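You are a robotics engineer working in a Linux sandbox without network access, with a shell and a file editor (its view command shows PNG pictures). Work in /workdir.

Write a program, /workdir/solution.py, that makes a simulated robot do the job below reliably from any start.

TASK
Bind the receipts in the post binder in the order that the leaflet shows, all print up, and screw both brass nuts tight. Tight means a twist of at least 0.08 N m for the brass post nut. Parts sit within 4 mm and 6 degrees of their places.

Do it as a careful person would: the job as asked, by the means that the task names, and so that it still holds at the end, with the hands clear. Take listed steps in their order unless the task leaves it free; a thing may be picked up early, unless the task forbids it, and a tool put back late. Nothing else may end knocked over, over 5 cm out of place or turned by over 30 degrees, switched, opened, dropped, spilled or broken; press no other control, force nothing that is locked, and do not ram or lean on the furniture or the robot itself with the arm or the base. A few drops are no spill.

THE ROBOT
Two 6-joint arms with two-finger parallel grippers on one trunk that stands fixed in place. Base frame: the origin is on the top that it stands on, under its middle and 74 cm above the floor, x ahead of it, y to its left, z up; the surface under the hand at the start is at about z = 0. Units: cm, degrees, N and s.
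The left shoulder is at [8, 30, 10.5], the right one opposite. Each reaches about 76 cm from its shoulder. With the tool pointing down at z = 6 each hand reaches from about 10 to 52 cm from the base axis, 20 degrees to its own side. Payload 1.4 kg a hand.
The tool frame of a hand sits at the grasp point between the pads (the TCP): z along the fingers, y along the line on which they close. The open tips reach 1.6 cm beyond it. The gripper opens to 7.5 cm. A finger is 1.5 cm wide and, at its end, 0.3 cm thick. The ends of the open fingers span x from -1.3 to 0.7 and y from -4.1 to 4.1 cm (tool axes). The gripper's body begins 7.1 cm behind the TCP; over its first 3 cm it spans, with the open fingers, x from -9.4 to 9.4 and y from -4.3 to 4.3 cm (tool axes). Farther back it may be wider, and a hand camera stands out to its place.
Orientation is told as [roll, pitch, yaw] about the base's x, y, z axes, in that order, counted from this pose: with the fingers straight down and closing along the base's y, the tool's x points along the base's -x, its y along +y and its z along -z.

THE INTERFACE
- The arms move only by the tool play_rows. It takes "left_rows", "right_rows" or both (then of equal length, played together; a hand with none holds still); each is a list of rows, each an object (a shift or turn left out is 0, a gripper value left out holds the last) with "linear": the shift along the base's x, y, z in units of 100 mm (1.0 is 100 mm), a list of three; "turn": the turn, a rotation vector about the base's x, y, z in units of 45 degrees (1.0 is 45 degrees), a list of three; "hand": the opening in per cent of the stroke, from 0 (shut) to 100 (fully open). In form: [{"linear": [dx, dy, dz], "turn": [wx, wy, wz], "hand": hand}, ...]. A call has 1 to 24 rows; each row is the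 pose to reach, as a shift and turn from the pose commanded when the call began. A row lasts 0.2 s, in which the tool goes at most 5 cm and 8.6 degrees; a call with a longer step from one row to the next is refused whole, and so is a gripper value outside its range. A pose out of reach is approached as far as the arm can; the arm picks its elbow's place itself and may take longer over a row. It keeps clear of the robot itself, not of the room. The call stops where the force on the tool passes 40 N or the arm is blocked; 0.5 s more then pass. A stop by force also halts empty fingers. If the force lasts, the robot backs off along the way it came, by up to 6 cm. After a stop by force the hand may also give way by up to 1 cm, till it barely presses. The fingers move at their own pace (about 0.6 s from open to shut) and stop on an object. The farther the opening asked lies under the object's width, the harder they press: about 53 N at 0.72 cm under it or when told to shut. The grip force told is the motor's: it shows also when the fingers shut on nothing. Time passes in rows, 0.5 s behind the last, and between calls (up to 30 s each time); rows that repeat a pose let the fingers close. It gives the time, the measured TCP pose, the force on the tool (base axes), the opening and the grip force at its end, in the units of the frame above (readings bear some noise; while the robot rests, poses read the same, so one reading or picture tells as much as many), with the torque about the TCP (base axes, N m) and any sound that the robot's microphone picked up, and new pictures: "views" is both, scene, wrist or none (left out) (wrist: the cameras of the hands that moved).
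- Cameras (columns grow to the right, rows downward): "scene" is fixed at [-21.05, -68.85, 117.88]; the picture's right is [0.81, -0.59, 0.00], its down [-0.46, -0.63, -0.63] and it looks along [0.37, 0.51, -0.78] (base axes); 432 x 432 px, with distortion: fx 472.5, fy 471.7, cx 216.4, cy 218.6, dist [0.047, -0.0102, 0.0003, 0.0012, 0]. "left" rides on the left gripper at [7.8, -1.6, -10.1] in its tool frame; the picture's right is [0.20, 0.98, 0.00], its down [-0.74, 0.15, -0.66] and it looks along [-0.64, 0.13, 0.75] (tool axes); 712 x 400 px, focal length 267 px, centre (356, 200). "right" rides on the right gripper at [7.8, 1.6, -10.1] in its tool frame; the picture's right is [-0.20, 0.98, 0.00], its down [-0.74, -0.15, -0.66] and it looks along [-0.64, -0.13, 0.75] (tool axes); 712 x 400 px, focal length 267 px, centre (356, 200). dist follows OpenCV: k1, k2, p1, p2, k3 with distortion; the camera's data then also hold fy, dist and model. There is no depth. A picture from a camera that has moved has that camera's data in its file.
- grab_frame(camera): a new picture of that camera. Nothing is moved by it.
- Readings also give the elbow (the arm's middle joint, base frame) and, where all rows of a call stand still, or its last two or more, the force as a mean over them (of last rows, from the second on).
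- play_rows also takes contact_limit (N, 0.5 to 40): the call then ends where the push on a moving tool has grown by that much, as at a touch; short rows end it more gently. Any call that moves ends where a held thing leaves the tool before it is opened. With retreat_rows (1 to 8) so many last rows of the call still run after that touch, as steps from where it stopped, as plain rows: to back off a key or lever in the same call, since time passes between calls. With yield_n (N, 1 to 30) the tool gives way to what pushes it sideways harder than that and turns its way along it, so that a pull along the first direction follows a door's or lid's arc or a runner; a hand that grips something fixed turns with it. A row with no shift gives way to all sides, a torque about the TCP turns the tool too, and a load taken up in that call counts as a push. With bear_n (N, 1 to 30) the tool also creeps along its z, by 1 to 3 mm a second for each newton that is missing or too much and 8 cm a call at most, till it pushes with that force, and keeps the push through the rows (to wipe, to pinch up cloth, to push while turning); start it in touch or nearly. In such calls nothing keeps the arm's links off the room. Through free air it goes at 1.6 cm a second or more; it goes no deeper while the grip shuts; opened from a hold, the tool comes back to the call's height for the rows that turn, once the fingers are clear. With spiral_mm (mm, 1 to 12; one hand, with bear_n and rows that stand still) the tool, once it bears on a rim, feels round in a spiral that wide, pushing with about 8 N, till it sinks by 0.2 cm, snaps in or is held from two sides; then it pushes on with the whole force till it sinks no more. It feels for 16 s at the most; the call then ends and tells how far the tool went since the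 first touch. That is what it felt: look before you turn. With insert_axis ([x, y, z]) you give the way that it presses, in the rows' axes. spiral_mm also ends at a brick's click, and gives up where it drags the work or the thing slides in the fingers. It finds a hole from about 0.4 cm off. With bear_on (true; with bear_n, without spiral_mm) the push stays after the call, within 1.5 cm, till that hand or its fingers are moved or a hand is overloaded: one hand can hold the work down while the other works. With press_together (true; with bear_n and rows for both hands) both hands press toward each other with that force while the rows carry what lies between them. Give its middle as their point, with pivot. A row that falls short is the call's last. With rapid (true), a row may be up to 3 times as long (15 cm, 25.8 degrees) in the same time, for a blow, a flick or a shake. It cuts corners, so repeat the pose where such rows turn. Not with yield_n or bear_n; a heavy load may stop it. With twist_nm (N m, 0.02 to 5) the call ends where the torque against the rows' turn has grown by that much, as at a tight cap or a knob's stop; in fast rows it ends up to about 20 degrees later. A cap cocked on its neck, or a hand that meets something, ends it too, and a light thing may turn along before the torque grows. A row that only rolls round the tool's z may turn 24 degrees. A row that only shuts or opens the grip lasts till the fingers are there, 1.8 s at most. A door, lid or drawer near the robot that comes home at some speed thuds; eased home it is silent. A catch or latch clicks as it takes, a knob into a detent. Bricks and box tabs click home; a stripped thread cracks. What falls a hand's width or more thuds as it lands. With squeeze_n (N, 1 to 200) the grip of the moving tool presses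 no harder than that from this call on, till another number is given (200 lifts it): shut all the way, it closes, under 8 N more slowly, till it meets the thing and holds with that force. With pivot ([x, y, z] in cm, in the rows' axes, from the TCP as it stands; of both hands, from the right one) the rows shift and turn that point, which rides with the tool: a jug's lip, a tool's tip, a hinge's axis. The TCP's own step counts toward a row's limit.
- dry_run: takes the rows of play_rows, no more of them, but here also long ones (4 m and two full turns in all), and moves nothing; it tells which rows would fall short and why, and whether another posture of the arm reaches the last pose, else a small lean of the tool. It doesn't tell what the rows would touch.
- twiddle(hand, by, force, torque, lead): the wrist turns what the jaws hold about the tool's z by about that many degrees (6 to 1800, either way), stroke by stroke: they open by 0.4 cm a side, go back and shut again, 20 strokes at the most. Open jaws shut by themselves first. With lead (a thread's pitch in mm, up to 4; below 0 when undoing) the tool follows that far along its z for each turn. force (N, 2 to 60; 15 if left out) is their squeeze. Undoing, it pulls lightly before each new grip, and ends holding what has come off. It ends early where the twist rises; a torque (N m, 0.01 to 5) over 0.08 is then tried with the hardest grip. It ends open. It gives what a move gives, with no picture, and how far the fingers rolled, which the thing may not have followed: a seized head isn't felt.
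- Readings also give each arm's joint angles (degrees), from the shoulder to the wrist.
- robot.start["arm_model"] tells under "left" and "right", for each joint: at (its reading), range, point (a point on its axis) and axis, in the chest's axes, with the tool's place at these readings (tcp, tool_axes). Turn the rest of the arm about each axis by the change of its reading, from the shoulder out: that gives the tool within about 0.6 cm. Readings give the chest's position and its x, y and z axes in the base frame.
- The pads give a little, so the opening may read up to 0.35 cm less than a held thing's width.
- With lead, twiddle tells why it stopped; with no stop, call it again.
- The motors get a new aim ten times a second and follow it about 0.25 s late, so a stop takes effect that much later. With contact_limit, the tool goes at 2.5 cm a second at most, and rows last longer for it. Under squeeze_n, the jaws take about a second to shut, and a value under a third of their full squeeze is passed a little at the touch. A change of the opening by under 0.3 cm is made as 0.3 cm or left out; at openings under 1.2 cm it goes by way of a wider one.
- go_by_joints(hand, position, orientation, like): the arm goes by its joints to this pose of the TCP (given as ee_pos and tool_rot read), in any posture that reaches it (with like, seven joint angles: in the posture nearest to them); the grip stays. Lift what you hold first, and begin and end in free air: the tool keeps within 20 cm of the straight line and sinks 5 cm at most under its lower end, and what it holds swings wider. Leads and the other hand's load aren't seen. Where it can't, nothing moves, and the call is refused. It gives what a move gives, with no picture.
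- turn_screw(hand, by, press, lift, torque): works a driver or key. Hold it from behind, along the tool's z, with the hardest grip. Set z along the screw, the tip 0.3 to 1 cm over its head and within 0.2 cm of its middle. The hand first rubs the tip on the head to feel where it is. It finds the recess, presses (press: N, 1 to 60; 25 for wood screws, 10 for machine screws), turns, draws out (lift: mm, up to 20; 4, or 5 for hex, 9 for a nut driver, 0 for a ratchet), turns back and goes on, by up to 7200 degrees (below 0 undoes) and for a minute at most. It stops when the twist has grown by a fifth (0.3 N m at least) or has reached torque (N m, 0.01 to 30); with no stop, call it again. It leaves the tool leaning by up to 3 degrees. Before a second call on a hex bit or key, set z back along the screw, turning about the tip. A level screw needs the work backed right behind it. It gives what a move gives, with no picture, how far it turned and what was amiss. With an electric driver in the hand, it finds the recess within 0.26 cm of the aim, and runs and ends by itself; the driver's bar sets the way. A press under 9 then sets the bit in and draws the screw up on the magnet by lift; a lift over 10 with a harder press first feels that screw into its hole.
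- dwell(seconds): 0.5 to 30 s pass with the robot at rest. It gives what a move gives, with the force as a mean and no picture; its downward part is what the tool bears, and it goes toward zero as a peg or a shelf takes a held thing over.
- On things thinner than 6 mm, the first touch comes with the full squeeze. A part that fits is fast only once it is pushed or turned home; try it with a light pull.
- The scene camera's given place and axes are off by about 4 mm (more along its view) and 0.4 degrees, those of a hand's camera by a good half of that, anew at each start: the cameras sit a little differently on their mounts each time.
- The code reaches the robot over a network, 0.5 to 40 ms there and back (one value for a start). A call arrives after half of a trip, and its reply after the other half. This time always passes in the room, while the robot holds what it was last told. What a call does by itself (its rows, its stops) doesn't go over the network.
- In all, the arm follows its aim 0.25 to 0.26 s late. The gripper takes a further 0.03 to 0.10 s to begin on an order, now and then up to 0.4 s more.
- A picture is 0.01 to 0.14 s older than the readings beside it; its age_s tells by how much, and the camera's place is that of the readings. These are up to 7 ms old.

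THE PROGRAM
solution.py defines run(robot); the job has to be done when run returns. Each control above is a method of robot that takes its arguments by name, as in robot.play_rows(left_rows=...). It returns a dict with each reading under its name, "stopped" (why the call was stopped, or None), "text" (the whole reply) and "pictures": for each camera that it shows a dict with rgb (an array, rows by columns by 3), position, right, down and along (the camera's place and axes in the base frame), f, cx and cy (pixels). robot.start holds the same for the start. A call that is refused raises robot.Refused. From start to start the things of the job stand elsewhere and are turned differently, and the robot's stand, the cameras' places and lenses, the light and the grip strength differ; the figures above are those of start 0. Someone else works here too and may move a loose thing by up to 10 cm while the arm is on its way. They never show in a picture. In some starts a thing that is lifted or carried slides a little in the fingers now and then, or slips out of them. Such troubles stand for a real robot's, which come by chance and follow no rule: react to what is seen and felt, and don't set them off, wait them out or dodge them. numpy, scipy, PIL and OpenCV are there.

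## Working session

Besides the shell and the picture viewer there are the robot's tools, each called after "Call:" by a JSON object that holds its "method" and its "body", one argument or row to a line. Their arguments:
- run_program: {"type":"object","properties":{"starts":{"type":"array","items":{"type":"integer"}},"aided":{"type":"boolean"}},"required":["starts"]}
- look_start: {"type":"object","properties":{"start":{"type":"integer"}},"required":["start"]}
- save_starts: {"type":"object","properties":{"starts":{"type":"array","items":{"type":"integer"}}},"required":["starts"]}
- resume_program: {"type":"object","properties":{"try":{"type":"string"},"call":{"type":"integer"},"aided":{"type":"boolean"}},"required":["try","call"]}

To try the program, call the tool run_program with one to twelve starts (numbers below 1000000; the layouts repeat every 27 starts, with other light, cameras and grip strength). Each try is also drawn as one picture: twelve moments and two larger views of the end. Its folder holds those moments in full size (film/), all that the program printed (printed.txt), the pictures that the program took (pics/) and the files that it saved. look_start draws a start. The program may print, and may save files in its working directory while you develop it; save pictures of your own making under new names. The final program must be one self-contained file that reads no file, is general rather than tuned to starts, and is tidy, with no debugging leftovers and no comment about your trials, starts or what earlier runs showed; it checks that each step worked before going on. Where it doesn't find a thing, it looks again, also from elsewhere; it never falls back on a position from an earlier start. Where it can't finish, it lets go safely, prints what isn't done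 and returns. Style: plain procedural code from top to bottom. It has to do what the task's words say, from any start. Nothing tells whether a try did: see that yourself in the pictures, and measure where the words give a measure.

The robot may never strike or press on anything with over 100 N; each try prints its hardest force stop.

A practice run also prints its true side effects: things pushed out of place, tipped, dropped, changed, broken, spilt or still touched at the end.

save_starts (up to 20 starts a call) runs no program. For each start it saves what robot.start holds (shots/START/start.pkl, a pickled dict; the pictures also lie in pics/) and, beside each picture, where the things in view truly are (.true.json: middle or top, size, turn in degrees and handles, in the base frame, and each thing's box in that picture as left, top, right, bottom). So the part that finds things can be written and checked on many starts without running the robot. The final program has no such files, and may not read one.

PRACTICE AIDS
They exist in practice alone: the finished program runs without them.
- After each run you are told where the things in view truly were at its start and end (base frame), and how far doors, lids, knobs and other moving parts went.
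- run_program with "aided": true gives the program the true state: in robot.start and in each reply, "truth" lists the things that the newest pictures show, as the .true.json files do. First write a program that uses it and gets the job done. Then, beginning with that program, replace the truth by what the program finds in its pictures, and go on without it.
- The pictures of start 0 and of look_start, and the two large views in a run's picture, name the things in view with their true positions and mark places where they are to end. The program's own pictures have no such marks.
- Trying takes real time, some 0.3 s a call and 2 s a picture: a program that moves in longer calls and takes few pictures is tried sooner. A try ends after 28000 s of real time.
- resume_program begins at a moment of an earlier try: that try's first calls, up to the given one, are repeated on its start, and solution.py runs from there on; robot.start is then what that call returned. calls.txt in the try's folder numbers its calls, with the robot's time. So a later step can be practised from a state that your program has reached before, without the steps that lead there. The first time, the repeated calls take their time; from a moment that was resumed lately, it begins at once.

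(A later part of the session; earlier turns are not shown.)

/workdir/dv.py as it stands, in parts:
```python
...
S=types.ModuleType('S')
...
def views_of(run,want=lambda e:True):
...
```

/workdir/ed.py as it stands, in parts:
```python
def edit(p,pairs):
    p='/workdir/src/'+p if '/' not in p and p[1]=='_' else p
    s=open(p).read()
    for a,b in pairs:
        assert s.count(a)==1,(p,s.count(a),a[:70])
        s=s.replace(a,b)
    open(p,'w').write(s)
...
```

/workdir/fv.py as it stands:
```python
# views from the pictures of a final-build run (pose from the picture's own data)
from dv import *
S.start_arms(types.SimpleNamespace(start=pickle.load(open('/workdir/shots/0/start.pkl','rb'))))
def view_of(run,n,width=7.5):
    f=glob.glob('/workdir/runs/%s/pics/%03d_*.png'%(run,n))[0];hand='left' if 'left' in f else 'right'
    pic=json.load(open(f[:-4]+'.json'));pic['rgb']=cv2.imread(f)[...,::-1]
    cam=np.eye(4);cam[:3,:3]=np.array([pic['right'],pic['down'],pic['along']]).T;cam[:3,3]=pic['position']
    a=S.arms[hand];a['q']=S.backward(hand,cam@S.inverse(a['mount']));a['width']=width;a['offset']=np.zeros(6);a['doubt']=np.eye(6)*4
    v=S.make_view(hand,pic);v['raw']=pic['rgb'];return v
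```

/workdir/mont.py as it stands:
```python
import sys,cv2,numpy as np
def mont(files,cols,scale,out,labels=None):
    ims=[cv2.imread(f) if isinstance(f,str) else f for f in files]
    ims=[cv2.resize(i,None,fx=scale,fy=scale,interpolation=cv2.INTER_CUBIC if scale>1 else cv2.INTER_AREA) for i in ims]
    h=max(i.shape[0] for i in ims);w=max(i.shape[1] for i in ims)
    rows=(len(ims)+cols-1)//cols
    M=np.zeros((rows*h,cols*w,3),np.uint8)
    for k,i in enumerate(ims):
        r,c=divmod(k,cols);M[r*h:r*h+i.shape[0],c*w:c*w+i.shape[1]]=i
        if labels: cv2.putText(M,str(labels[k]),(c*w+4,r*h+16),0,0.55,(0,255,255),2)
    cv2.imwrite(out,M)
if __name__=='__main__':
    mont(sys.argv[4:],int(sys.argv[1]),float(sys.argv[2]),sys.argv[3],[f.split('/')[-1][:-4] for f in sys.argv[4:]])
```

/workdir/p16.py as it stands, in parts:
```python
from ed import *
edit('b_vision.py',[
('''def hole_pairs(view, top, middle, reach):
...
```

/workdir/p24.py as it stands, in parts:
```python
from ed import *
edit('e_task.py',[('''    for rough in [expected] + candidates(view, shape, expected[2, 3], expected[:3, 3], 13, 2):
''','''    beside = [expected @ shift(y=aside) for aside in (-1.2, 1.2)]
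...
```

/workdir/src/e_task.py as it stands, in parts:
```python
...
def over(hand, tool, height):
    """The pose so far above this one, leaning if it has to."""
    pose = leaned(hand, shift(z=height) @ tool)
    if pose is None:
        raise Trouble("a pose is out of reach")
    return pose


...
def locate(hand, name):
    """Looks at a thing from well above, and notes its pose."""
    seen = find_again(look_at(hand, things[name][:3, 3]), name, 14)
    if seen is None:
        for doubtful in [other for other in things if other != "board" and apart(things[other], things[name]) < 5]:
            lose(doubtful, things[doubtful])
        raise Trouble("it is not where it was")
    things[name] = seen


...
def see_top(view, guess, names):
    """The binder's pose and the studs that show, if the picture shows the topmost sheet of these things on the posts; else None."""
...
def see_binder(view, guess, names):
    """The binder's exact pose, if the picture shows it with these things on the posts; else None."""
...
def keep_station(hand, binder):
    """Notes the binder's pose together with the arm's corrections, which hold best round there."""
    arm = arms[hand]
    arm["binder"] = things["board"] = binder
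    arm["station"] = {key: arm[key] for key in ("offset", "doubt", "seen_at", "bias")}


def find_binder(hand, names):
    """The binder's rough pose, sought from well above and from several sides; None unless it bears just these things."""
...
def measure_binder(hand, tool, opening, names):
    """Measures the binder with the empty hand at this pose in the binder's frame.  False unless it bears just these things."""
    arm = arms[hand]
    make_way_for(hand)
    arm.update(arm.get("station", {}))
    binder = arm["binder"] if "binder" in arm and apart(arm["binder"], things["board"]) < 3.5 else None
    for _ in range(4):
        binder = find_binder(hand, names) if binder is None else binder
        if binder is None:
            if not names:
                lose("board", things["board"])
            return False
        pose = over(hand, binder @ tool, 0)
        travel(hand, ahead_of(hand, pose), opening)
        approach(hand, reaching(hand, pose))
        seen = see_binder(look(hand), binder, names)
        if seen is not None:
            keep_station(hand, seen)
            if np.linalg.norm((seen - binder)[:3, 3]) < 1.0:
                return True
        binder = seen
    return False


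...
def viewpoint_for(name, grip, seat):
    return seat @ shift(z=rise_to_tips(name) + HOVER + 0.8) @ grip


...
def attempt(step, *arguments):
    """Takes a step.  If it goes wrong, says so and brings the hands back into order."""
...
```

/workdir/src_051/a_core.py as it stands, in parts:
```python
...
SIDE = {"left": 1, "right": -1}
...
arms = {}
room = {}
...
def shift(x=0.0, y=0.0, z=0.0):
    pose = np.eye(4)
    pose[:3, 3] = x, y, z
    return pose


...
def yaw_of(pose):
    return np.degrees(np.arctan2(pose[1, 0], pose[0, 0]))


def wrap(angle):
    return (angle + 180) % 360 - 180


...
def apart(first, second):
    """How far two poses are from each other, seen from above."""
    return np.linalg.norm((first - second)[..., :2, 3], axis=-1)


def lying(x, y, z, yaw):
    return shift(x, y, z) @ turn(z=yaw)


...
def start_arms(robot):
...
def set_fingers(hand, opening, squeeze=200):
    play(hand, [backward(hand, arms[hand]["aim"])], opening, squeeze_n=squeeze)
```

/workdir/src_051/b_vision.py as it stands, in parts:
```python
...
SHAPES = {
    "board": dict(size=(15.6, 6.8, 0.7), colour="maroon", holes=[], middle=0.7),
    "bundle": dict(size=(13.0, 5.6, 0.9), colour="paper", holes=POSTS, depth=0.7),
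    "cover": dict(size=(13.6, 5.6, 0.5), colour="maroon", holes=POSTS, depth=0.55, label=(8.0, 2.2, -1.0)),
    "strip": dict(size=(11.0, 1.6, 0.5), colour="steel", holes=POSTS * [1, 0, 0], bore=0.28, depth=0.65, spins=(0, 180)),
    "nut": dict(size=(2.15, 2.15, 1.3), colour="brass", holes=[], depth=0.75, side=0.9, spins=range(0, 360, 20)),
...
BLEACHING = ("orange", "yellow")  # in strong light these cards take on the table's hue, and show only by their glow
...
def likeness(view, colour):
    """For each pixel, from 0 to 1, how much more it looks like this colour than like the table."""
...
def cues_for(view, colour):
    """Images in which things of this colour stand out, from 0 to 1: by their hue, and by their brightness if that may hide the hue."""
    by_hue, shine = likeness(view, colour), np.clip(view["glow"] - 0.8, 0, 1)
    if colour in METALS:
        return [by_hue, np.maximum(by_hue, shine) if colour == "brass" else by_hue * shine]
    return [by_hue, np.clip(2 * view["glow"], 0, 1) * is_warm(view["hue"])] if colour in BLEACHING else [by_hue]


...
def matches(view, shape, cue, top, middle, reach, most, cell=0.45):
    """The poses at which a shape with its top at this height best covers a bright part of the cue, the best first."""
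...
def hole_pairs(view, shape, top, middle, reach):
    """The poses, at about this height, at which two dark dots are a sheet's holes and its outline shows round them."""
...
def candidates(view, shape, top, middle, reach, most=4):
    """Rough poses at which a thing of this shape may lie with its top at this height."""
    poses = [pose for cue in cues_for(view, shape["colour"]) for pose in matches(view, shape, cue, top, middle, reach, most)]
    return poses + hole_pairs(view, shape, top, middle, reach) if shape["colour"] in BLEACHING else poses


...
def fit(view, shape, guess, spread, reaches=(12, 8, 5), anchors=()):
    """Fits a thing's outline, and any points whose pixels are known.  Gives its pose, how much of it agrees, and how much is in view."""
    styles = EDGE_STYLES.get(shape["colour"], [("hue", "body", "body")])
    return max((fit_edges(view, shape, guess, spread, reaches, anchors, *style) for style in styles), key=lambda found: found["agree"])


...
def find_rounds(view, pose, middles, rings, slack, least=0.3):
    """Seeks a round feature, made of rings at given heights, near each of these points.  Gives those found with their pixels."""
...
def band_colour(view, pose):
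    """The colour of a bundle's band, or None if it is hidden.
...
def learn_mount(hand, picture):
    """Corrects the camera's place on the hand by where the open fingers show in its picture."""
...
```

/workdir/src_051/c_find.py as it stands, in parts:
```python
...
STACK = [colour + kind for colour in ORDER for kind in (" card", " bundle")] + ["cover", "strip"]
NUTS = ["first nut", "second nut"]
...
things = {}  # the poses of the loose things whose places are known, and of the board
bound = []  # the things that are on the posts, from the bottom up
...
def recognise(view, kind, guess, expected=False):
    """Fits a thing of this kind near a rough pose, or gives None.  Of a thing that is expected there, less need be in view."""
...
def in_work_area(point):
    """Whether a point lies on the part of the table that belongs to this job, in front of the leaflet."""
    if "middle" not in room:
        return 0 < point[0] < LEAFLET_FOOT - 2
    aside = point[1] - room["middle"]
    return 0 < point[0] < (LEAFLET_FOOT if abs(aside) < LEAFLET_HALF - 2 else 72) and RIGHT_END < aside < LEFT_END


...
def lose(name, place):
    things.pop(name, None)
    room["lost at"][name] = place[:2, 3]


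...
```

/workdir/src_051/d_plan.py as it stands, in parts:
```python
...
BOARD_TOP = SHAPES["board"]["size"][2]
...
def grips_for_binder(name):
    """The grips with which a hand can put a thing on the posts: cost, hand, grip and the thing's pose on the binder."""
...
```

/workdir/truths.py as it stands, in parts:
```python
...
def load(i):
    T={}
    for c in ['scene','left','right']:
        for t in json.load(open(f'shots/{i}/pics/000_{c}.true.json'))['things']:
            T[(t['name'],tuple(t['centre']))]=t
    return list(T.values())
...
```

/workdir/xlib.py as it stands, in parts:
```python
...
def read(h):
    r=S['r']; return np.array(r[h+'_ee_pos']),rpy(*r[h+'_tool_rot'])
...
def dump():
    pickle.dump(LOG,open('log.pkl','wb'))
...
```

```bash
cd /workdir && cat > t85.py <<'EOF'
from fv import *
rows=[]
for n in (911,961,967,1016):
    v=view_of('051_start699',n,0)
    l=S.likeness(v,'paper')
    rows.append(np.hstack([v['raw'][...,::-1],cv2.cvtColor(np.uint8(l*255),cv2.COLOR_GRAY2BGR),cv2.cvtColor(np.uint8(np.clip(v['light']*200+128,0,255)),cv2.COLOR_GRAY2BGR)])[:260])
    print(n,v['pose'][:3,3],S.arms[v['hand']]['cast'])
cv2.imwrite('v/a.png',cv2.resize(np.vstack(rows),None,fx=.8,fy=.8,interpolation=cv2.INTER_AREA))
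EOF
python3 t85.py
```

```text
911 [ 32.85 -37.55  22.9 ] [-0.05 -0.04]
961 [ 32.04 -37.45  23.94] [-0.05 -0.03]
967 [ 29.76 -21.5   24.04] [-0.05 -0.03]
1016 [ 31.67 -32.42  22.88] [-0.05 -0.03]
```

View /workdir/v/a.png

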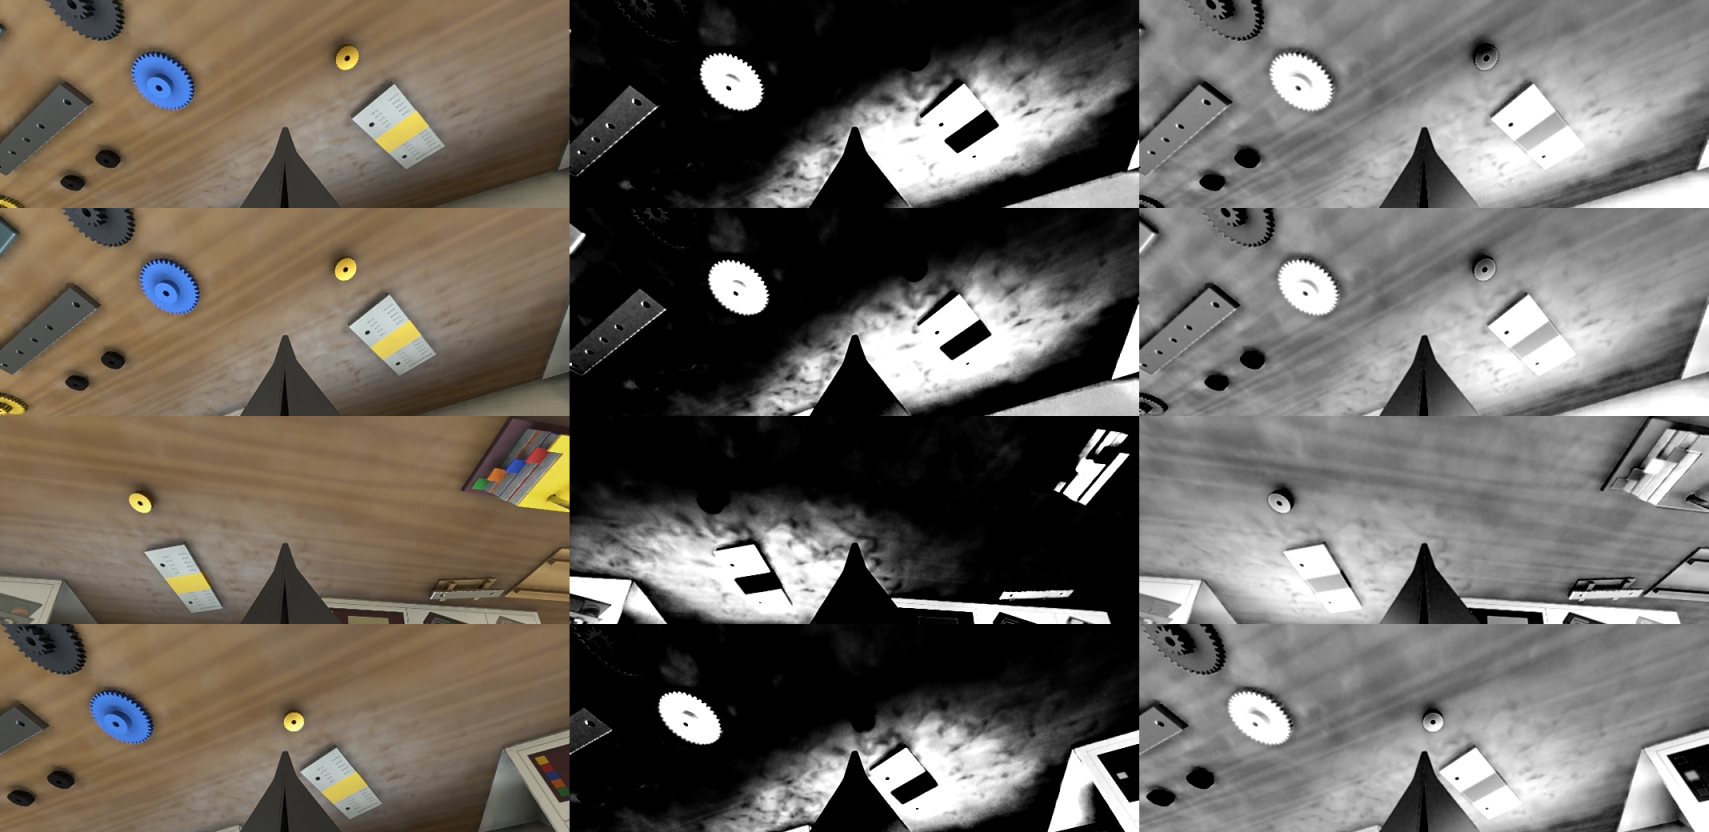

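```bash
cd /workdir && python3 - <<'EOF'
import cv2,numpy as np
from mont import mont
ims=[]
for n in (1104,1112,1118,1122,1130,1138,1150,1178,1190,1211,1242,1255,1276,1302,1308,1316,1324,1329):
    im=cv2.imread('runs/051_start699/pics/%d_left.png'%n)[10:290,300:460]
    im=cv2.resize(im,None,fx=1.6,fy=1.6,interpolation=cv2.INTER_CUBIC);cv2.putText(im,str(n),(2,14),0,.5,(255,255,0));ims.append(im)
mont(ims,6,1,'v/a.png')
EOF
```

```text
(no output)
```

View /workdir/v/a.png

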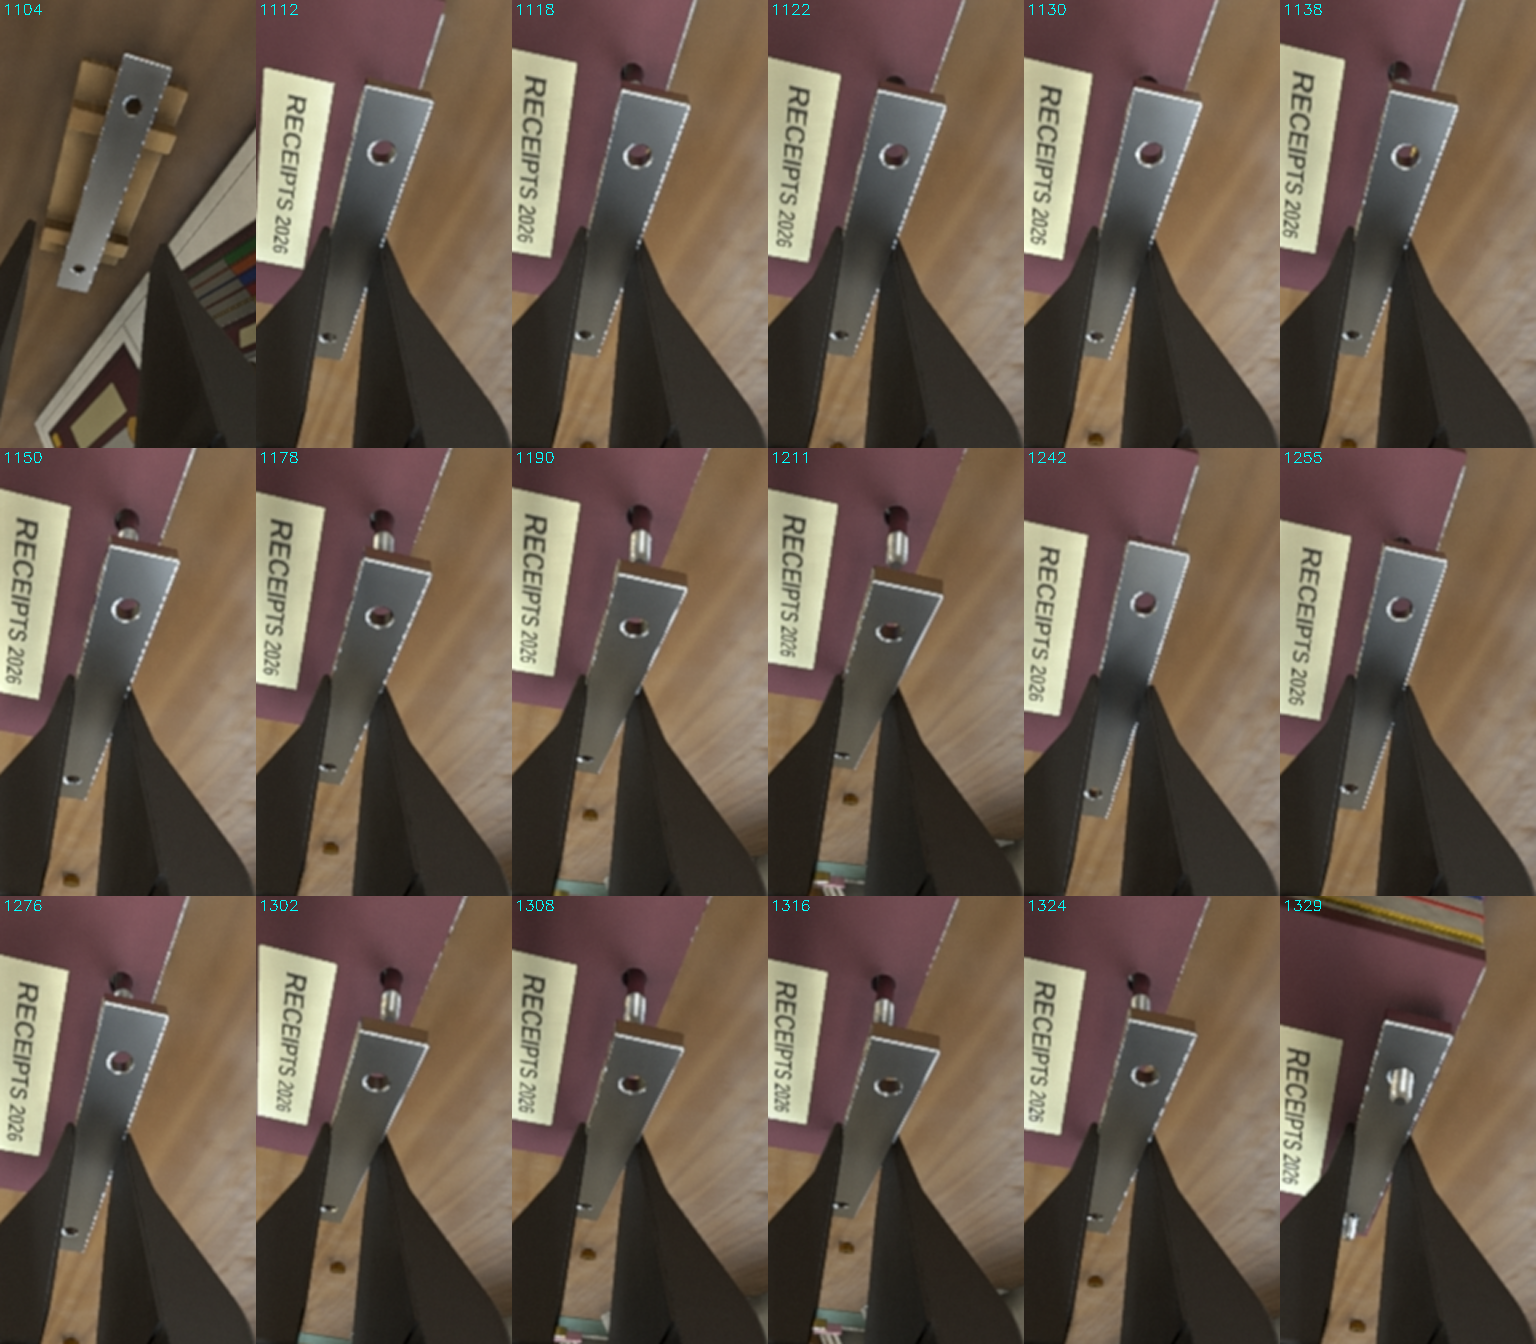

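```bash
cd /workdir && cat > callof.py <<'EOF'
import sys,glob,os
r=sys.argv[1]
g=[l.split()[0] for l in open('runs/%s/calls.txt'%r) if 'grab_frame' in l]
ps=sorted(int(os.path.basename(f).split('_')[0]) for f in glob.glob('runs/%s/pics/*.png'%r) if not os.path.basename(f).startswith('000'))
print(len(g),len(ps))
for n in sys.argv[2:]: print('picture',n,'call',g[ps.index(int(n))])
EOF
python3 callof.py 051_start699 156 159 162; python3 callof.py 051_start675 535 546; sed -n 488,506p runs/051_start675/calls.txt; cat dev.py | head -90
```

```text
382 382
picture 156 call 128
picture 159 call 131
picture 162 call 133
466 466
picture 535 call 485
picture 546 call 495
488 825.9 s play_rows
489 826.9 s play_rows
490 832.3 s play_rows
491 833.0 s play_rows
492 838.4 s play_rows
493 839.8 s play_rows
494 842.3 s play_rows
495 842.4 s grab_frame
496 848.2 s play_rows
497 849.8 s play_rows
498 855.2 s play_rows
499 858.7 s play_rows
500 861.3 s play_rows
501 861.3 s grab_frame
502 866.7 s play_rows
503 866.8 s grab_frame
504 872.2 s play_rows
505 874.8 s play_rows
506 874.8 s grab_frame


# ---- DEV
import pickle, time, traceback, json
FIRST = {}
np.set_printoptions(precision=2, suppress=True, linewidth=200)
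TRUTH = {}
LOG = []
T0 = time.time()
LIMIT = 5400
class Enough(Exception): pass
class Spy:
    def __init__(s, r):
        s.r = r; s.Refused = r.Refused; s.start = r.start; s.n = 0; s.note(r.start); s.last = r.start
    def note(s, reply):
        for t in reply.get('truth') or []:
            if 'nut' not in t['name']: TRUTH[t['name']] = t
        for t in reply.get('truth') or []:
            key = (t['name'], len([k for k in FIRST if k[0] == t['name'] and np.linalg.norm(np.subtract(FIRST[k]['centre'], t['centre'])) > 1]) if 'nut' in t['name'] else 0)
            if key not in FIRST and not room.get('moved'): FIRST[key] = t; json.dump(list(FIRST.values()), open('layout.json', 'w'))
        if reply.get('truth'):
            TRUTH['nuts'] = [t for t in reply['truth'] if 'nut' in t['name']]
    def __getattr__(s, name):
        def call(**k):
            if time.time() - T0 > LIMIT: raise Enough()
            reply = getattr(s.r, name)(**k); s.n += 1; s.note(reply)
            if name not in ('grab_frame', 'dry_run'): s.last = reply
            extra = [l for l in reply['text'].split('\n') if not l.startswith(('left_', 'right_', 'chest', 'time_s', 'stops so far')) and 'joints allow' not in l]
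            if name not in ('grab_frame', 'dry_run') and (extra or reply['stopped']) and 'torque grew' not in reply['text']: say('   !!', name, reply['stopped'], extra)
            return reply
        return call
OUT = open('notes.txt', 'w')
def say(*a):
    R = room.get('robot'); print('[%d %.0fs]' % (R.n, R.last['time_s']) if R else '', *a, file=OUT, flush=True)
_look = look
def look(hand):
    import sys
    v = _look(hand); a = arms[hand]
    LOG.append(dict(n=room['robot'].n, hand=hand, q=v['q'], offset=a['offset'].copy(), doubt=a['doubt'].copy(), width=a['width'], tag=sys._getframe(1).f_code.co_name, truth=dict(TRUTH),
                    things=dict(things), bound=list(bound), holds=a['holds'], grasped=a.get('grasped'), binder=a.get('binder'), mount=a['mount']))
    if len(LOG) % 10 == 0: pickle.dump(LOG, open('log.pkl', 'wb'))
    return v
def tname(name):
    return {'board': 'binder back board', 'cover': 'binder front cover', 'strip': 'steel clamp strip'}.get(name, name.replace(' card', ' tab card').replace(' bundle', ' banded receipt bundle'))
def show(name):
    if 'nut' in name: return ' '.join(f"N{t['centre']} y{t['yaw']} t{t['tilt']} z{t['foot_top_z']}" for t in TRUTH.get('nuts', []))
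    t = TRUTH.get(tname(name)); return f"T{t['centre'][:2]} y{t['yaw']} t{t['tilt']} z{t['foot_top_z']}" if t else ''
def pp(p): return f"{p[:3,3]} {turn_of(p @ DOWN if p[2,2] < 0 else p)}"
def force(hand):
    r = room['robot'].last; return f"F {r[hand+'_ft_force']} T {r[hand+'_torque']} w {r[hand+'_gripper_width']} g {r[hand+'_grasp_force']}"
def note(tag, name, *a):
    if tag in ('top', 'held'):
        e = inverse(a[1]) @ a[0]['pose']; say(tag, name, 'ag %.2f seen %.2f' % (a[0]['agree'], a[0]['seen']), 'd', pp(e), show(name), show('board') if tag == 'top' and name != 'board' else '')
    elif tag in ('plan', 'relay'):
        g = a[1]; say('==', tag, name, a[0], 'flip' if g[0, 0] > 0 else 'straight', 'lean %.0f' % np.degrees(np.arcsin(g[0, 2] * -np.sign(g[0, 0]))), 'along %.0f' % g[0, 3], pp(a[2]), 'from', pp(things[name]), *a[3:])
    elif tag == 'dip':
        say(tag, a[0], 'exp', a[1], 'gap %.2f sunk %.2f' % a[2:4], force(a[4]) if name in NUTS + ['strip'] else '')
    elif tag == 'checkpoint': checkpoint()
    elif tag == 'stroke':
        h = a[0]; q = arms[h]['q']; say(tag, a[1], 'turns %.2f' % room['turns'][name], 'z %.2f' % a[2][2], 'at', np.abs(np.array(a[3]) - q).sum(axis=1).argmin() + 1, 'of', len(a[3]), force(h), show('board'))
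    elif tag == 'close':
        say(tag, name, None if a[0] is None else pp(inverse(a[1]) @ a[0]), show(name))
    elif tag == 'gripped':
        say(tag, (tool_pose(a[1]) - a[0])[:3, 3], force(a[1]))
    elif tag == 'pressed down': say(tag, (tool_pose(a[0]) - a[1])[:3, 3], force(a[0]))
    elif tag == 'lowered':
        h = [h for h in arms if arms[h]['holds']][0]; say(tag, (tool_pose(h) - a[0])[:3, 3], force(h))
    else: say(tag, name, *[pp(x) if getattr(x, 'shape', 0) == (4, 4) else np.round(x, 2) if not isinstance(x, str) else x for x in a])
def checkpoint():
    pickle.dump((arms, things, bound, tight, {k: v for k, v in room.items() if k != 'robot'}), open('state_%d.pkl' % room['robot'].n, 'wb'))
def restore(robot, run, n):
    start_arms(Spy(robot)); room['robot'].n = n
    a, t, b, ti, r = pickle.load(open(f'/workdir/runs/{run}/state_{n}.pkl', 'rb')); arms.update(a); things.update(t); bound[:] = b; tight[:] = ti; room.update({'vain searches': [], 'turns': dict.fromkeys(NUTS, 0.0)}); room.update(r)
```

```bash
cd /workdir && cat > t86.py <<'EOF'
# bundles recognised in survey-like views, with and without hole pairs, against the truth
from dv import *
from multiprocessing import Pool
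def work(run):
    out=[];last={}
    S.room.update({"moved": set(), "rests": {}, "clutter": [], "lost at": {}, "hints": [], "failed": [], "vain searches": []})
    for v in views_of(run,lambda e:True):
        e=v['log'];t=e.get('truth') or {}
        if e['holds'] is not None or e['width']>1 or v['pose'][2,3]<19: continue
        if 'board' in e['things']: S.room['middle']=e['things']['board'][1,3]
        middle=v["pose"][:3,3]+22*v["pose"][:3,2];sh=S.SHAPES['bundle']
        res=[]
        t0=time.time()
        for new in (0,1):
            gs=S.hole_pairs(v,sh,0.9,middle,26) if new else [p for cue in S.cues_for(v,'paper') for p in S.matches(v,sh,cue,0.9,middle,26,5)]
            for g in gs:
                if not S.in_work_area(g[:3,3]) or 'board' in e['things'] and S.apart(g,e['things']['board'])<4: continue
                f=S.recognise(v,'bundle',g)
                f0=S.fit(v,sh,g,[1,1,1,4,4,5],()) if new else None
                p=g if f is None else f['pose']
                near=min(((np.linalg.norm(np.array(x['centre'][:2])-p[:2,3]),k,S.wrap(x['yaw']-S.yaw_of(p))) for k,x in t.items() if 'centre' in x),default=(99,None,0))
                if f is None and not new: continue
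                res.append((new,f is not None,near[1],round(near[0],1),round(near[2]),S.band_colour(v,p)))
        out.append((run,e['n'],res,time.time()-t0))
    return out
if __name__=='__main__':
    runs=[os.path.basename(os.path.dirname(f)) for f in sorted(glob.glob('runs/03[678]_*/log.pkl'))][::2]
    with Pool(2) as p: R=sum(p.map(work,runs,1),[])
    pickle.dump(R,open('hp_data.pkl','wb'))
    old=gain=0;bad=[];unrec=0
    for run,n,res,_ in R:
        o={r[2] for r in res if not r[0]};nw={r[2] for r in res if r[0] and r[1]}
        old+=len(o);gain+=len(nw-o);unrec+=len({r[2] for r in res if r[0] and not r[1]}-o-nw)
        bad+=[(run,n,r) for r in res if r[1] and ('bundle' not in (r[2] or '') or r[3]>3.5 or abs(r[4])>15)]
    print(len(R),'views; old',old,'gain',gain,'pairs not recognised',unrec)
    for b in bad[:30]: print(b)
EOF
export OMP_NUM_THREADS=1 OPENBLAS_NUM_THREADS=1; time timeout 570 python3 t86.py 2>&1 | tail -34
```

```text
575 views; old 300 gain 47 pairs not recognised 3
('037_start342', 10, (0, True, 'yellow banded receipt bundle', np.float64(7.0), 2, 'orange'))
('037_start342', 15, (0, True, 'yellow banded receipt bundle', np.float64(7.4), 3, 'orange'))
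('037_start342', 28, (0, True, 'yellow banded receipt bundle', np.float64(7.2), 2, 'orange'))
('037_start342', 31, (0, True, 'yellow banded receipt bundle', np.float64(7.7), 3, 'orange'))
real	2m16.710s
user	4m13.477s
sys	0m5.721s
```

```bash
cd /workdir && python3 - <<'EOF'
from ed import edit
edit('b_vision.py',[('''if shape["colour"] in BLEACHING else poses
''','''if shape["colour"] in (*BLEACHING, "paper") else poses
''')])
edit('e_task.py',[('''    for _ in range(4):
        binder = find_binder(hand, names) if binder is None else binder
''','''    asides = [0, 0, 2, -2]  # after two looks in vain, the studs are viewed against another background
    for _ in range(4):
        binder = find_binder(hand, names) if binder is None else binder
'''),('''        pose = over(hand, binder @ tool, 0)
''','''        pose = over(hand, binder @ shift(y=asides[0]) @ tool, abs(asides[0]) / 4)
'''),('''        if seen is not None:
            keep_station(hand, seen)
            if np''','''        if seen is None:
            asides.pop(0)
        else:
            keep_station(hand, seen)
            if np''')])
EOF
cat > r6.py <<'EOF'
def rebuild(robot, count):
    R = Spy(robot); start_arms(R)
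    room.update({"moved": set(STACK[:count + 1]), "rests": {}, "clutter": [], "lost at": {}, "hints": [], "failed": [], "vain searches": [], "turns": dict.fromkeys(NUTS, 0.0)})
    for hand in SIDE:
        set_fingers(hand, 7.5); set_fingers(hand, 7.5)
        learn_mount(hand, R.grab_frame(camera=hand)['pictures'][hand])
    bound[:] = STACK[:count]
    return R
def run(robot):
    try:
        R = rebuild(robot, 2); name = 'orange card'
        room['middle'] = 6.7; things['board'] = lying(32, 6.7, BOARD_TOP, -89.4); lose(name, things['board'])
        cost, hand, grip, seat = grips_for_binder(name)[0]
        say(hand)
        for aside in (0, 0, 2, -2, 0, 2, -2, 3, -3):
            ok = measure_binder(hand, shift(y=aside) @ viewpoint_for(name, grip, seat), 7.5, bound + [name])
            say('#### aside', aside, ok, pp(things['board']))
    except Exception: say(traceback.format_exc()); raise
    finally: pickle.dump(LOG, open('log.pkl', 'wb')); say('end')
EOF
./mk r6.py; grep -n "def grips_for_binder" -A22 src/d_plan.py
```

```text
297:def grips_for_binder(name):
298-    """The grips with which a hand can put a thing on the posts: cost, hand, grip and the thing's pose on the binder."""
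299-    choices = []
300-    for hand in SIDE:
301-        binder = arms[hand].get("binder", things["board"])
302-        for spin in spins_for(name):
303-            for lean in LEANS:
304-                grip = grip_on(name, spin, lean)
305-                cost, pose = easiest(hand, name, binder @ seat_of(name), grip, lifts=(0.3, rise_to_tips(name) + 1.6), at_binder=True, least=4)
306-                cost += abs(lean) / 2 + lean ** 2 / 40 + 40 * (name in NUTS and lean > 16) + setbacks(name, hand, grip)
307-                if cost < np.inf:
308-                    choices.append((cost, hand, grip, inverse(binder) @ pose))
309-    return sorted(choices, key=lambda choice: choice[0])
310-
311-
312-def grips_for_moving(name):
313-    """The grips with which a hand can lift a thing from where it lies: cost, hand and grip.  At need, it is taken askew."""
314-    length, width, _ = shape_of(name)["size"]
315-    choices = []
316-    for skews, alongs in ((0,), (0, -0.2, 0.2, -0.37, 0.37)), ((0, -9, 9, -18, 18), (0, -0.3, 0.3, -0.42, 0.42)):
317-        ways = list(itertools.product(LEANS, np.array([0] if name in NUTS else alongs) * length, skews if width > 5 else [0]))
318-        for hand, spin in itertools.product(SIDE, spins_for(name)):
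319-            grips = [(abs(lean) / 3 + 2 * abs(along) + abs(skew) / 2, grip_on(name, spin + skew, lean, along)) for lean, along, skew in ways]
```

Call:
{"method": "resume_program", "body": {
  "try": "051_start699",
  "call": 133
}}

```text
start 699: the program ran to its end; ended at 437 s after 100 calls; force stops 0; side effects: none; picture: runs/052_start699/film.png
truly, at the start (base frame, cm): green tab card middle [20.6, 37.3, 1.4], turned -8.0 degrees; green banded receipt bundle middle [50.8, -19.7, 0.5], turned 172.0 degrees; orange tab card middle [47.2, 31.8, 1.4], turned 0.0 degrees; orange banded receipt bundle middle [35.9, -10.6, 0.5], turned 51.0 degrees; blue tab card middle [18.1, 20.3, 1.4], turned -8.0 degrees; blue banded receipt bundle middle [23.3, -32.3, 0.5], turned 130.0 degrees; red tab card middle [47.2, 23.2, 1.4], turned 0.0 degrees; red banded receipt bundle middle [15.1, -1.0, 0.5], turned 102.0 degrees; yellow tab card middle [19.4, 28.8, 1.4], turned -8.0 degrees; yellow banded receipt bundle middle [53.2, -32.8, 0.5], turned -162.0 degrees; binder front cover middle [46.5, 40.4, 1.6], turned 0.0 degrees; steel clamp strip middle [50.4, 10.5, 1.6], turned -82.0 degrees; brass post nut middle [40.9, -35.7, 0.7], turned 130.0 degrees; card rest middle [46.5, 31.8, 0.7], turned -90.0 degrees; card rest middle [18.7, 28.9, 0.7], turned -98.0 degrees; bar rest middle [50.4, 10.5, 0.7], turned -82.0 degrees
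truly, at the end (base frame, cm): green tab card middle [32.5, 7.3, 0.8], turned -90.0 degrees; green banded receipt bundle middle [32.4, 8.0, 1.3], turned -90.0 degrees; orange tab card middle [32.5, 7.4, 1.9], turned -91.0 degrees; orange banded receipt bundle middle [35.9, -10.6, 0.5], turned 51.0 degrees; blue tab card middle [18.1, 20.3, 1.4], turned -8.0 degrees; blue banded receipt bundle middle [23.3, -32.3, 0.5], turned 130.0 degrees; red banded receipt bundle middle [15.1, -1.0, 0.5], turned 102.0 degrees; yellow tab card middle [19.4, 28.8, 1.4], turned -8.0 degrees; yellow banded receipt bundle middle [53.2, -32.8, 0.5], turned -162.0 degrees; binder front cover middle [46.5, 40.4, 1.6], turned 0.0 degrees; steel clamp strip middle [50.4, 10.5, 1.6], turned -82.0 degrees; brass post nut middle [19.2, -19.2, 0.7], turned 153.0 degrees; brass post nut middle [40.9, -35.7, 0.7], turned 130.0 degrees; binder back board middle [32.4, 7.5, 4.1], turned -90.0 degrees; black gear middle [25.5, -53.0, 1.0], turned -90.0 degrees; blue gear middle [33.5, -53.0, 0.9], turned -90.0 degrees
```

```bash
cd /workdir && cut -c1-150 runs/052_start699/notes.txt | head -90
```

```text
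[3 277s] mount left [ 0.13 -0.18 -0.09  0.12  0.12  0.08]
[6 279s] mount right [ 0.06 -0.13  0.42  0.06  0.1   0.04]
[6 279s] left
[8 280s] stud  [-0.25 -3.5 ] 0.3
[8 280s] stud  [0.25 0.  ] 0.38
[8 280s] top orange card ag 0.95 seen 0.99 d [0.28 0.57 0.19] [ 2.24 -2.53 -0.96]  
[11 286s] stud  [-0.5 -0.5] 0.25
[11 286s] stud  [ 0.25 -4.  ] 0.27
[11 286s] top orange card ag 0.94 seen 0.98 d [0.15 0.03 0.28] [1.08 1.48 0.9 ]  
[13 289s] stud  [-0.5  -2.25] 0.5
[13 289s] stud  [-0.5 -0.5] 0.42
[13 289s] top orange card ag 0.94 seen 1.00 d [-0.51 -0.42 -0.24] [ 0.52 -1.59 -0.23]  
[16 295s] stud  [-0.5  -0.75] 0.27
[16 295s] stud  [ 0.25 -4.  ] 0.37
[16 295s] top orange card ag 0.94 seen 0.99 d [ 0.24 -0.2   0.25] [0.42 1.01 0.25]  
[16 295s] studs  [-0.25 -3.81] [-0.26 -0.08 -0.07  0.  ]
[16 295s] #### aside 0 True [31.05  7.36  0.72] [ -0.    -0.   -89.39]
[19 299s] stud  [ 0. -1.] 0.22
[19 299s] stud  [ 0.5 -4. ] 0.26
[19 299s] top orange card ag 0.94 seen 0.99 d [0.28 0.09 0.1 ] [0.58 0.6  0.02]  
[21 303s] stud  [-0.75 -1.5 ] 0.45
[21 303s] stud  [-0.75  0.25] 0.4
[21 303s] top orange card ag 0.93 seen 0.97 d [ 0.18  0.29 -0.1 ] [-0.04 -2.01 -0.14]  
[24 308s] stud  [-0.25 -1.25] 0.26
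[24 308s] stud  [ 0.   -4.25] 0.3
[24 308s] top orange card ag 0.95 seen 0.96 d [ 0.23 -0.23  0.13] [0.39 1.04 0.16]  
[26 312s] stud  [-0.75 -2.75] 0.37
[26 312s] stud  [0.5 0.5] 0.34
[26 312s] top orange card ag 0.95 seen 0.95 d [ 0.06  0.4  -0.09] [ 0.19 -1.69 -0.04]  
[29 317s] stud  [-1.75 -1.5 ] 0.17
[29 317s] stud  [ 1.5 -2.5] 0.31
[29 317s] top orange card ag 0.96 seen 0.85 d [ 0.33 -0.2  -0.06] [ 0.46  0.73 -0.09]  
[31 321s] stud  [-0.75 -2.  ] 0.35
[31 321s] stud  [-0.5   0.75] 0.39
[31 321s] top orange card ag 0.95 seen 0.94 d [-0.06  0.32 -0.04] [ 0.21 -1.67 -0.1 ]  
[34 326s] stud  [ 0.   -7.25] 0.18
[34 326s] stud  [ 1.5 -3.5] 0.27
[34 326s] top orange card ag 0.92 seen 1.00 d [ 0.28 -0.26  0.18] [1.04 1.02 0.51]  
[34 326s] #### aside 0 False [31.05  7.36  0.72] [ -0.    -0.   -89.39]
[37 331s] stud  [ 1.25 -0.25] 0.24
[37 331s] stud  [-0.25 -3.75] 0.33
[37 331s] top orange card ag 0.96 seen 0.89 d [0.3  0.16 0.01] [ 0.52  0.31 -0.27]  
[39 334s] stud  [-0.25 -2.25] 0.37
[39 334s] stud  [-0.25  0.  ] 0.39
[39 334s] top orange card ag 0.95 seen 0.95 d [ 0.17  0.21 -0.07] [-0.15 -2.03 -0.23]  
[42 340s] stud  [-1.75 -6.5 ] 0.28
[42 340s] stud  [-0.25 -3.5 ] 0.35
[42 340s] top orange card ag 0.95 seen 0.80 d [ 0.19 -0.08 -0.02] [ 0.79  0.61 -0.09]  
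[42 340s] studs  [-3.35 -5.84 -1.37 -3.34] [-0.19 -0.17 -0.06  0.52]
[42 340s] #### aside 2 True [31.04  7.38  0.65] [  0.    -0.   -88.97]
[45 344s] stud  [ 3.25 -0.5 ] 0.15
[45 344s] stud  [ 1. -3.] 0.17
[45 344s] top orange card ag 0.92 seen 1.00 d [ 0.16 -0.03  0.19] [1.03 0.6  0.02]  
[47 348s] stud  [ 0.   -1.75] 0.42
[47 348s] stud  [-0.25 -0.25] 0.39
[47 348s] top orange card ag 0.96 seen 0.99 d [-0.07  0.09 -0.28] [-0.2  -1.6  -0.33]  
[50 353s] stud  [ 0. -7.] 0.24
[50 353s] stud  [ 1.75 -3.5 ] 0.36
[50 353s] top orange card ag 0.92 seen 1.00 d [ 0.24 -0.31  0.26] [1.1  0.54 0.3 ]  
[50 353s] studs  [ 0.58 -3.32] [-0.24 -0.03 -0.06  0.01]
[50 353s] #### aside -2 True [30.72  7.6   0.72] [ -0.    -0.   -88.94]
[53 357s] stud  [ 0.5 -1. ] 0.22
[53 357s] stud  [ 1.25 -4.25] 0.33
[53 357s] top orange card ag 0.91 seen 0.97 d [0.32 0.07 0.05] [ 0.42  0.8  -0.07]  
[55 360s] stud  [-0.75 -1.25] 0.47
[55 360s] stud  [-1.    0.25] 0.42
[55 360s] top orange card ag 0.94 seen 1.00 d [ 0.25  0.38 -0.2 ] [-0.23 -1.91 -0.43]  
[58 366s] stud  [-0.25 -1.5 ] 0.27
[58 366s] stud  [ 0.25 -3.75] 0.35
[58 366s] top orange card ag 0.93 seen 0.96 d [ 0.24 -0.27  0.17] [0.16 1.02 0.28]  
[58 366s] studs  [-0.06 -3.55] [-0.25 -0.06 -0.06  0.  ]
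[58 366s] #### aside 0 True [30.9   7.38  0.71] [ -0.    -0.   -89.13]
[61 370s] stud  [ 1.5  -0.25] 0.2
[61 370s] stud  [-0.25 -3.75] 0.26
[61 370s] top orange card ag 0.96 seen 0.89 d [ 0.28  0.12 -0.  ] [ 0.4   0.22 -0.25]  
[63 373s] stud  [-0.25 -2.25] 0.38
[63 373s] stud  [-1.  0.] 0.37
[63 373s] top orange card ag 0.95 seen 0.96 d [ 0.11  0.23 -0.06] [-0.15 -2.04 -0.21]  
[66 379s] stud  [-1.75 -0.75] 0.2
[66 379s] stud  [ 1.25 -3.  ] 0.34
[66 379s] top orange card ag 0.95 seen 0.85 d [ 0.22 -0.14 -0.03] [ 0.23  0.8  -0.01]  
[68 382s] stud  [-0.5 -2. ] 0.41
[68 382s] stud  [-0.5 -2. ] 0.3
[68 382s] top orange card ag 0.94 seen 0.95 d [-0.18  0.36 -0.06] [ 0.17 -1.67 -0.02]  
[71 388s] stud  [-1.25 -4.75] 0.3
[71 388s] stud  [ 0.75 -2.  ] 0.37
[71 388s] top orange card ag 0.95 seen 0.77 d [ 0.44 -0.04 -0.03] [ 0.95  0.31 -0.1 ]  
[71 388s] studs  [-3.08 -4.37 -0.52 -1.87] [-0.14 -0.11  0.    0.82]
[71 388s] #### aside 2 True [31.    7.57  0.71] [ -0.    -0.   -88.24]
[74 393s] stud  [ 3.  -1.5] 0.16
```

```bash
cd /workdir && grep '####' runs/052_start699/notes.txt | cut -c1-120; cat > t87.py <<'EOF'
# stud scores at the true place and at places where a sheet beside the posts would put them
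from dv import *
from multiprocessing import Pool
def work(run):
    out=[];sc=[]
    S.note=lambda *a: sc.append(a[3]) if a[0]=='stud' else None
    rng=np.random.default_rng(0)
    for v in views_of(run,lambda e:e['holds'] is None and 'board' in e['things'] and 0<len(e['bound'])<12 and e['tag']=='measure_binder'):
        e=v['log'];b=list(e['bound'])
        binder,studs=S.see_top(v,e['things']['board'],b)
        if binder is None: continue
        sc.clear();S.find_rounds(v,binder,S.STUD_MIDDLES,S.STUD_RINGS,0.7);good=list(sc);bad=[]
        for d in ((0,-1.5),(0,1.5),(1.5,0),(-1.5,0)):
            sc.clear();S.find_rounds(v,binder@S.shift(*d),S.STUD_MIDDLES,S.STUD_RINGS,0.7);bad.append(list(sc))
        out.append((run,e['n'],b[-1],good,bad))
    return out
if __name__=='__main__':
    runs=[os.path.basename(os.path.dirname(f)) for f in sorted(glob.glob('runs/03[678]_*/log.pkl'))]
    with Pool(2) as p: R=sum(p.map(work,runs,1),[])
    pickle.dump(R,open('stud_data.pkl','wb'))
    G=np.array([r[3] for r in R]);B=np.array([b for r in R for b in r[4]])
    print(len(G),len(B))
    for each,mean in ((.28,.3),(.28,.26),(.28,.22),(.25,.22),(.28,0)):
        print(each,mean,'true %.3f false %.4f'%(((G.max(1)>each)&(G.mean(1)>mean)).mean(),((B.max(1)>each)&(B.mean(1)>mean)).mean()))
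EOF
export OMP_NUM_THREADS=1 OPENBLAS_NUM_THREADS=1; time timeout 570 python3 t87.py 2>&1 | tail
```

```text
[16 295s] #### aside 0 True [31.05  7.36  0.72] [ -0.    -0.   -89.39]
[34 326s] #### aside 0 False [31.05  7.36  0.72] [ -0.    -0.   -89.39]
[42 340s] #### aside 2 True [31.04  7.38  0.65] [  0.    -0.   -88.97]
[50 353s] #### aside -2 True [30.72  7.6   0.72] [ -0.    -0.   -88.94]
[58 366s] #### aside 0 True [30.9   7.38  0.71] [ -0.    -0.   -89.13]
[71 388s] #### aside 2 True [31.    7.57  0.71] [ -0.    -0.   -88.24]
[89 419s] #### aside -2 True [30.43  8.24  0.6 ] [ -0.    -0.   -89.12]
[97 432s] #### aside 3 True [30.54  7.75  0.65] [  0.     0.   -87.86]
[100 437s] #### aside -3 True [30.4   8.18  0.7 ] [ -0.    -0.   -87.91]
424 1696
0.28 0.3 true 1.000 false 0.0348
0.28 0.26 true 1.000 false 0.0743
0.28 0.22 true 1.000 false 0.1221
0.25 0.22 true 1.000 false 0.1309
0.28 0 true 1.000 false 0.1669
real	3m48.581s
user	7m12.082s
sys	0m15.799s
```

```bash
cd /workdir && python3 - <<'EOF'
import json,glob
for f in glob.glob('shots/0/pics/*scene*.true.json')+glob.glob('shots/0/*scene*.true.json'):
    d=json.load(open(f))
    for t in (d if isinstance(d,list) else d.get('things',d)):
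        if 'board' in t['name'] or 'strip' in t['name'] or 'nut' in t['name']: print(t['name'],t.get('centre'),t.get('yaw'))
EOF
grep -n "def likely_place" -A10 src/d_plan.py; sed -n 484,492p runs/051_start675/calls.txt
```

```text
steel clamp strip [49.0, -3.0, 1.6] -117.0
brass post nut [45.6, -24.4, 0.7] -151.0
brass post nut [37.8, -26.4, 0.7] -145.0
170:def likely_place(name):
171-    """Where to look first: where a thing was lost, else on its side of the binder."""
172-    aside = 0 if name in ("board", "strip") else -24 if kind_of(name) in ("bundle", "nut") else 28
173-    return room["lost at"].get(name, np.array([36, room.get("middle", 0) + aside]))
174-
175-
176-def shows_place(view, place):
177-    """Whether a picture shows the table round a place from near by."""
178-    points = circle(np.array([*place, 1]), 5, 6)[0]
179-    return np.linalg.norm(view["pose"][:3, 3] - [*place, 1]) < 34 and sample(view["clear"], pixels(view, points)[None]).mean() > 0.8
180-
484 821.3 s play_rows
485 821.3 s grab_frame
486 824.2 s play_rows
487 825.0 s play_rows
488 825.9 s play_rows
489 826.9 s play_rows
490 832.3 s play_rows
491 833.0 s play_rows
492 838.4 s play_rows
```

```bash
cd /workdir && cat > t88.py <<'EOF'
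from fv import *
v=view_of('051_start675',546,4.0)
b,st=S.see_top(v,S.lying(34,0,0.7,-90),S.STACK[:11]);print(b[:3,3],S.yaw_of(b),len(st))
print('taken for seated:',S.see_binder(v,b,S.STACK) is not None)
EOF
python3 t88.py
python3 - <<'EOF'
s=open('/workdir/r6.py').read()
s=s[:s.index('def run')]+'''def run(robot):
    try:
        R = rebuild(robot, 11)
        room['middle'] = 2; things['board'] = lying(33, 2, BOARD_TOP, -90); lose('strip', shift(37, 1, 0))
        room['failed'].append((None,) * 3)
        for name in ['strip'] + NUTS:
            for _ in range(12):
                if name not in (tight if name in NUTS else bound) and max(map(room["vain searches"].count, ("board", name))) < 3:
                    attempt(tighten if name in bound else bind, name)
            if name not in bound: break
        attempt(withdraw)
        print(bound[-3:], tight)
    except Exception: say(traceback.format_exc()); raise
    finally: pickle.dump(LOG, open('log.pkl', 'wb')); say('end')
'''
open('/workdir/r7.py','w').write(s)
EOF
./mk r7.py
```

```text
[31.52  3.43  0.71] -88.07736506779534 2
taken for seated: False
```

Call:
{"method": "resume_program", "body": {
  "try": "051_start675",
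  "call": 491
}}

```text
start 675: the program ran to its end; ended at 1955 s after 435 calls; force stops 0; side effects: none; picture: runs/053_start675/film.png
truly, at the start (base frame, cm): green tab card middle [24.2, 39.5, 1.4], turned 9.0 degrees; green banded receipt bundle middle [39.1, -38.7, 0.5], turned 35.0 degrees; orange tab card middle [47.6, 31.4, 1.4], turned -11.0 degrees; orange banded receipt bundle middle [22.5, -25.1, 0.5], turned 23.0 degrees; blue tab card middle [26.8, 22.5, 1.4], turned 9.0 degrees; blue banded receipt bundle middle [61.9, -27.4, 0.5], turned 103.0 degrees; red tab card middle [46.0, 23.0, 1.4], turned -11.0 degrees; red banded receipt bundle middle [17.6, 0.3, 0.5], turned -56.0 degrees; yellow tab card middle [25.5, 31.0, 1.4], turned 9.0 degrees; yellow banded receipt bundle middle [41.6, -14.4, 0.5], turned 10.0 degrees; binder front cover middle [48.5, 40.0, 1.6], turned -11.0 degrees; steel clamp strip middle [49.0, -3.0, 1.6], turned -117.0 degrees; brass post nut middle [45.6, -24.4, 0.7], turned -151.0 degrees; brass post nut middle [37.8, -26.4, 0.7], turned -145.0 degrees; card rest middle [46.9, 31.6, 0.7], turned -101.0 degrees; card rest middle [24.8, 30.9, 0.7], turned -81.0 degrees
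truly, at the end (base frame, cm): orange banded receipt bundle middle [31.3, 2.9, 2.4], turned -101.0 degrees; blue banded receipt bundle middle [31.2, 2.8, 3.5], turned -100.0 degrees; red banded receipt bundle middle [31.3, 2.9, 4.6], turned -100.0 degrees; yellow banded receipt bundle middle [31.3, 2.9, 5.7], turned -100.0 degrees; binder front cover middle [31.3, 2.9, 6.4], turned -100.0 degrees; steel clamp strip middle [33.0, 2.6, 6.9], turned -101.0 degrees; brass post nut middle [33.7, 6.5, 8.0], turned 93.0 degrees; brass post nut middle [32.3, -1.4, 8.0], turned -118.0 degrees; small black stamp middle [23.0, 51.5, 2.9], turned -83.0 degrees; small red stamp middle [30.5, 51.5, 2.9], turned -83.0 degrees; small orange stamp middle [23.0, 58.5, 2.9], turned -90.0 degrees; black gear middle [25.5, -58.0, 1.0], turned -90.0 degrees; card rest middle [24.8, 30.9, 0.7], turned -81.0 degrees; small blue stamp middle [30.5, 58.5, 2.9], turned -90.0 degrees; blue gear middle [33.5, -58.0, 0.9], turned -90.0 degrees; small yellow stamp middle [30.5, 65.5, 2.9], turned -97.0 degrees
second nut - it is not over the stud
['strip', 'first nut', 'second nut'] ['first nut', 'second nut']
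```

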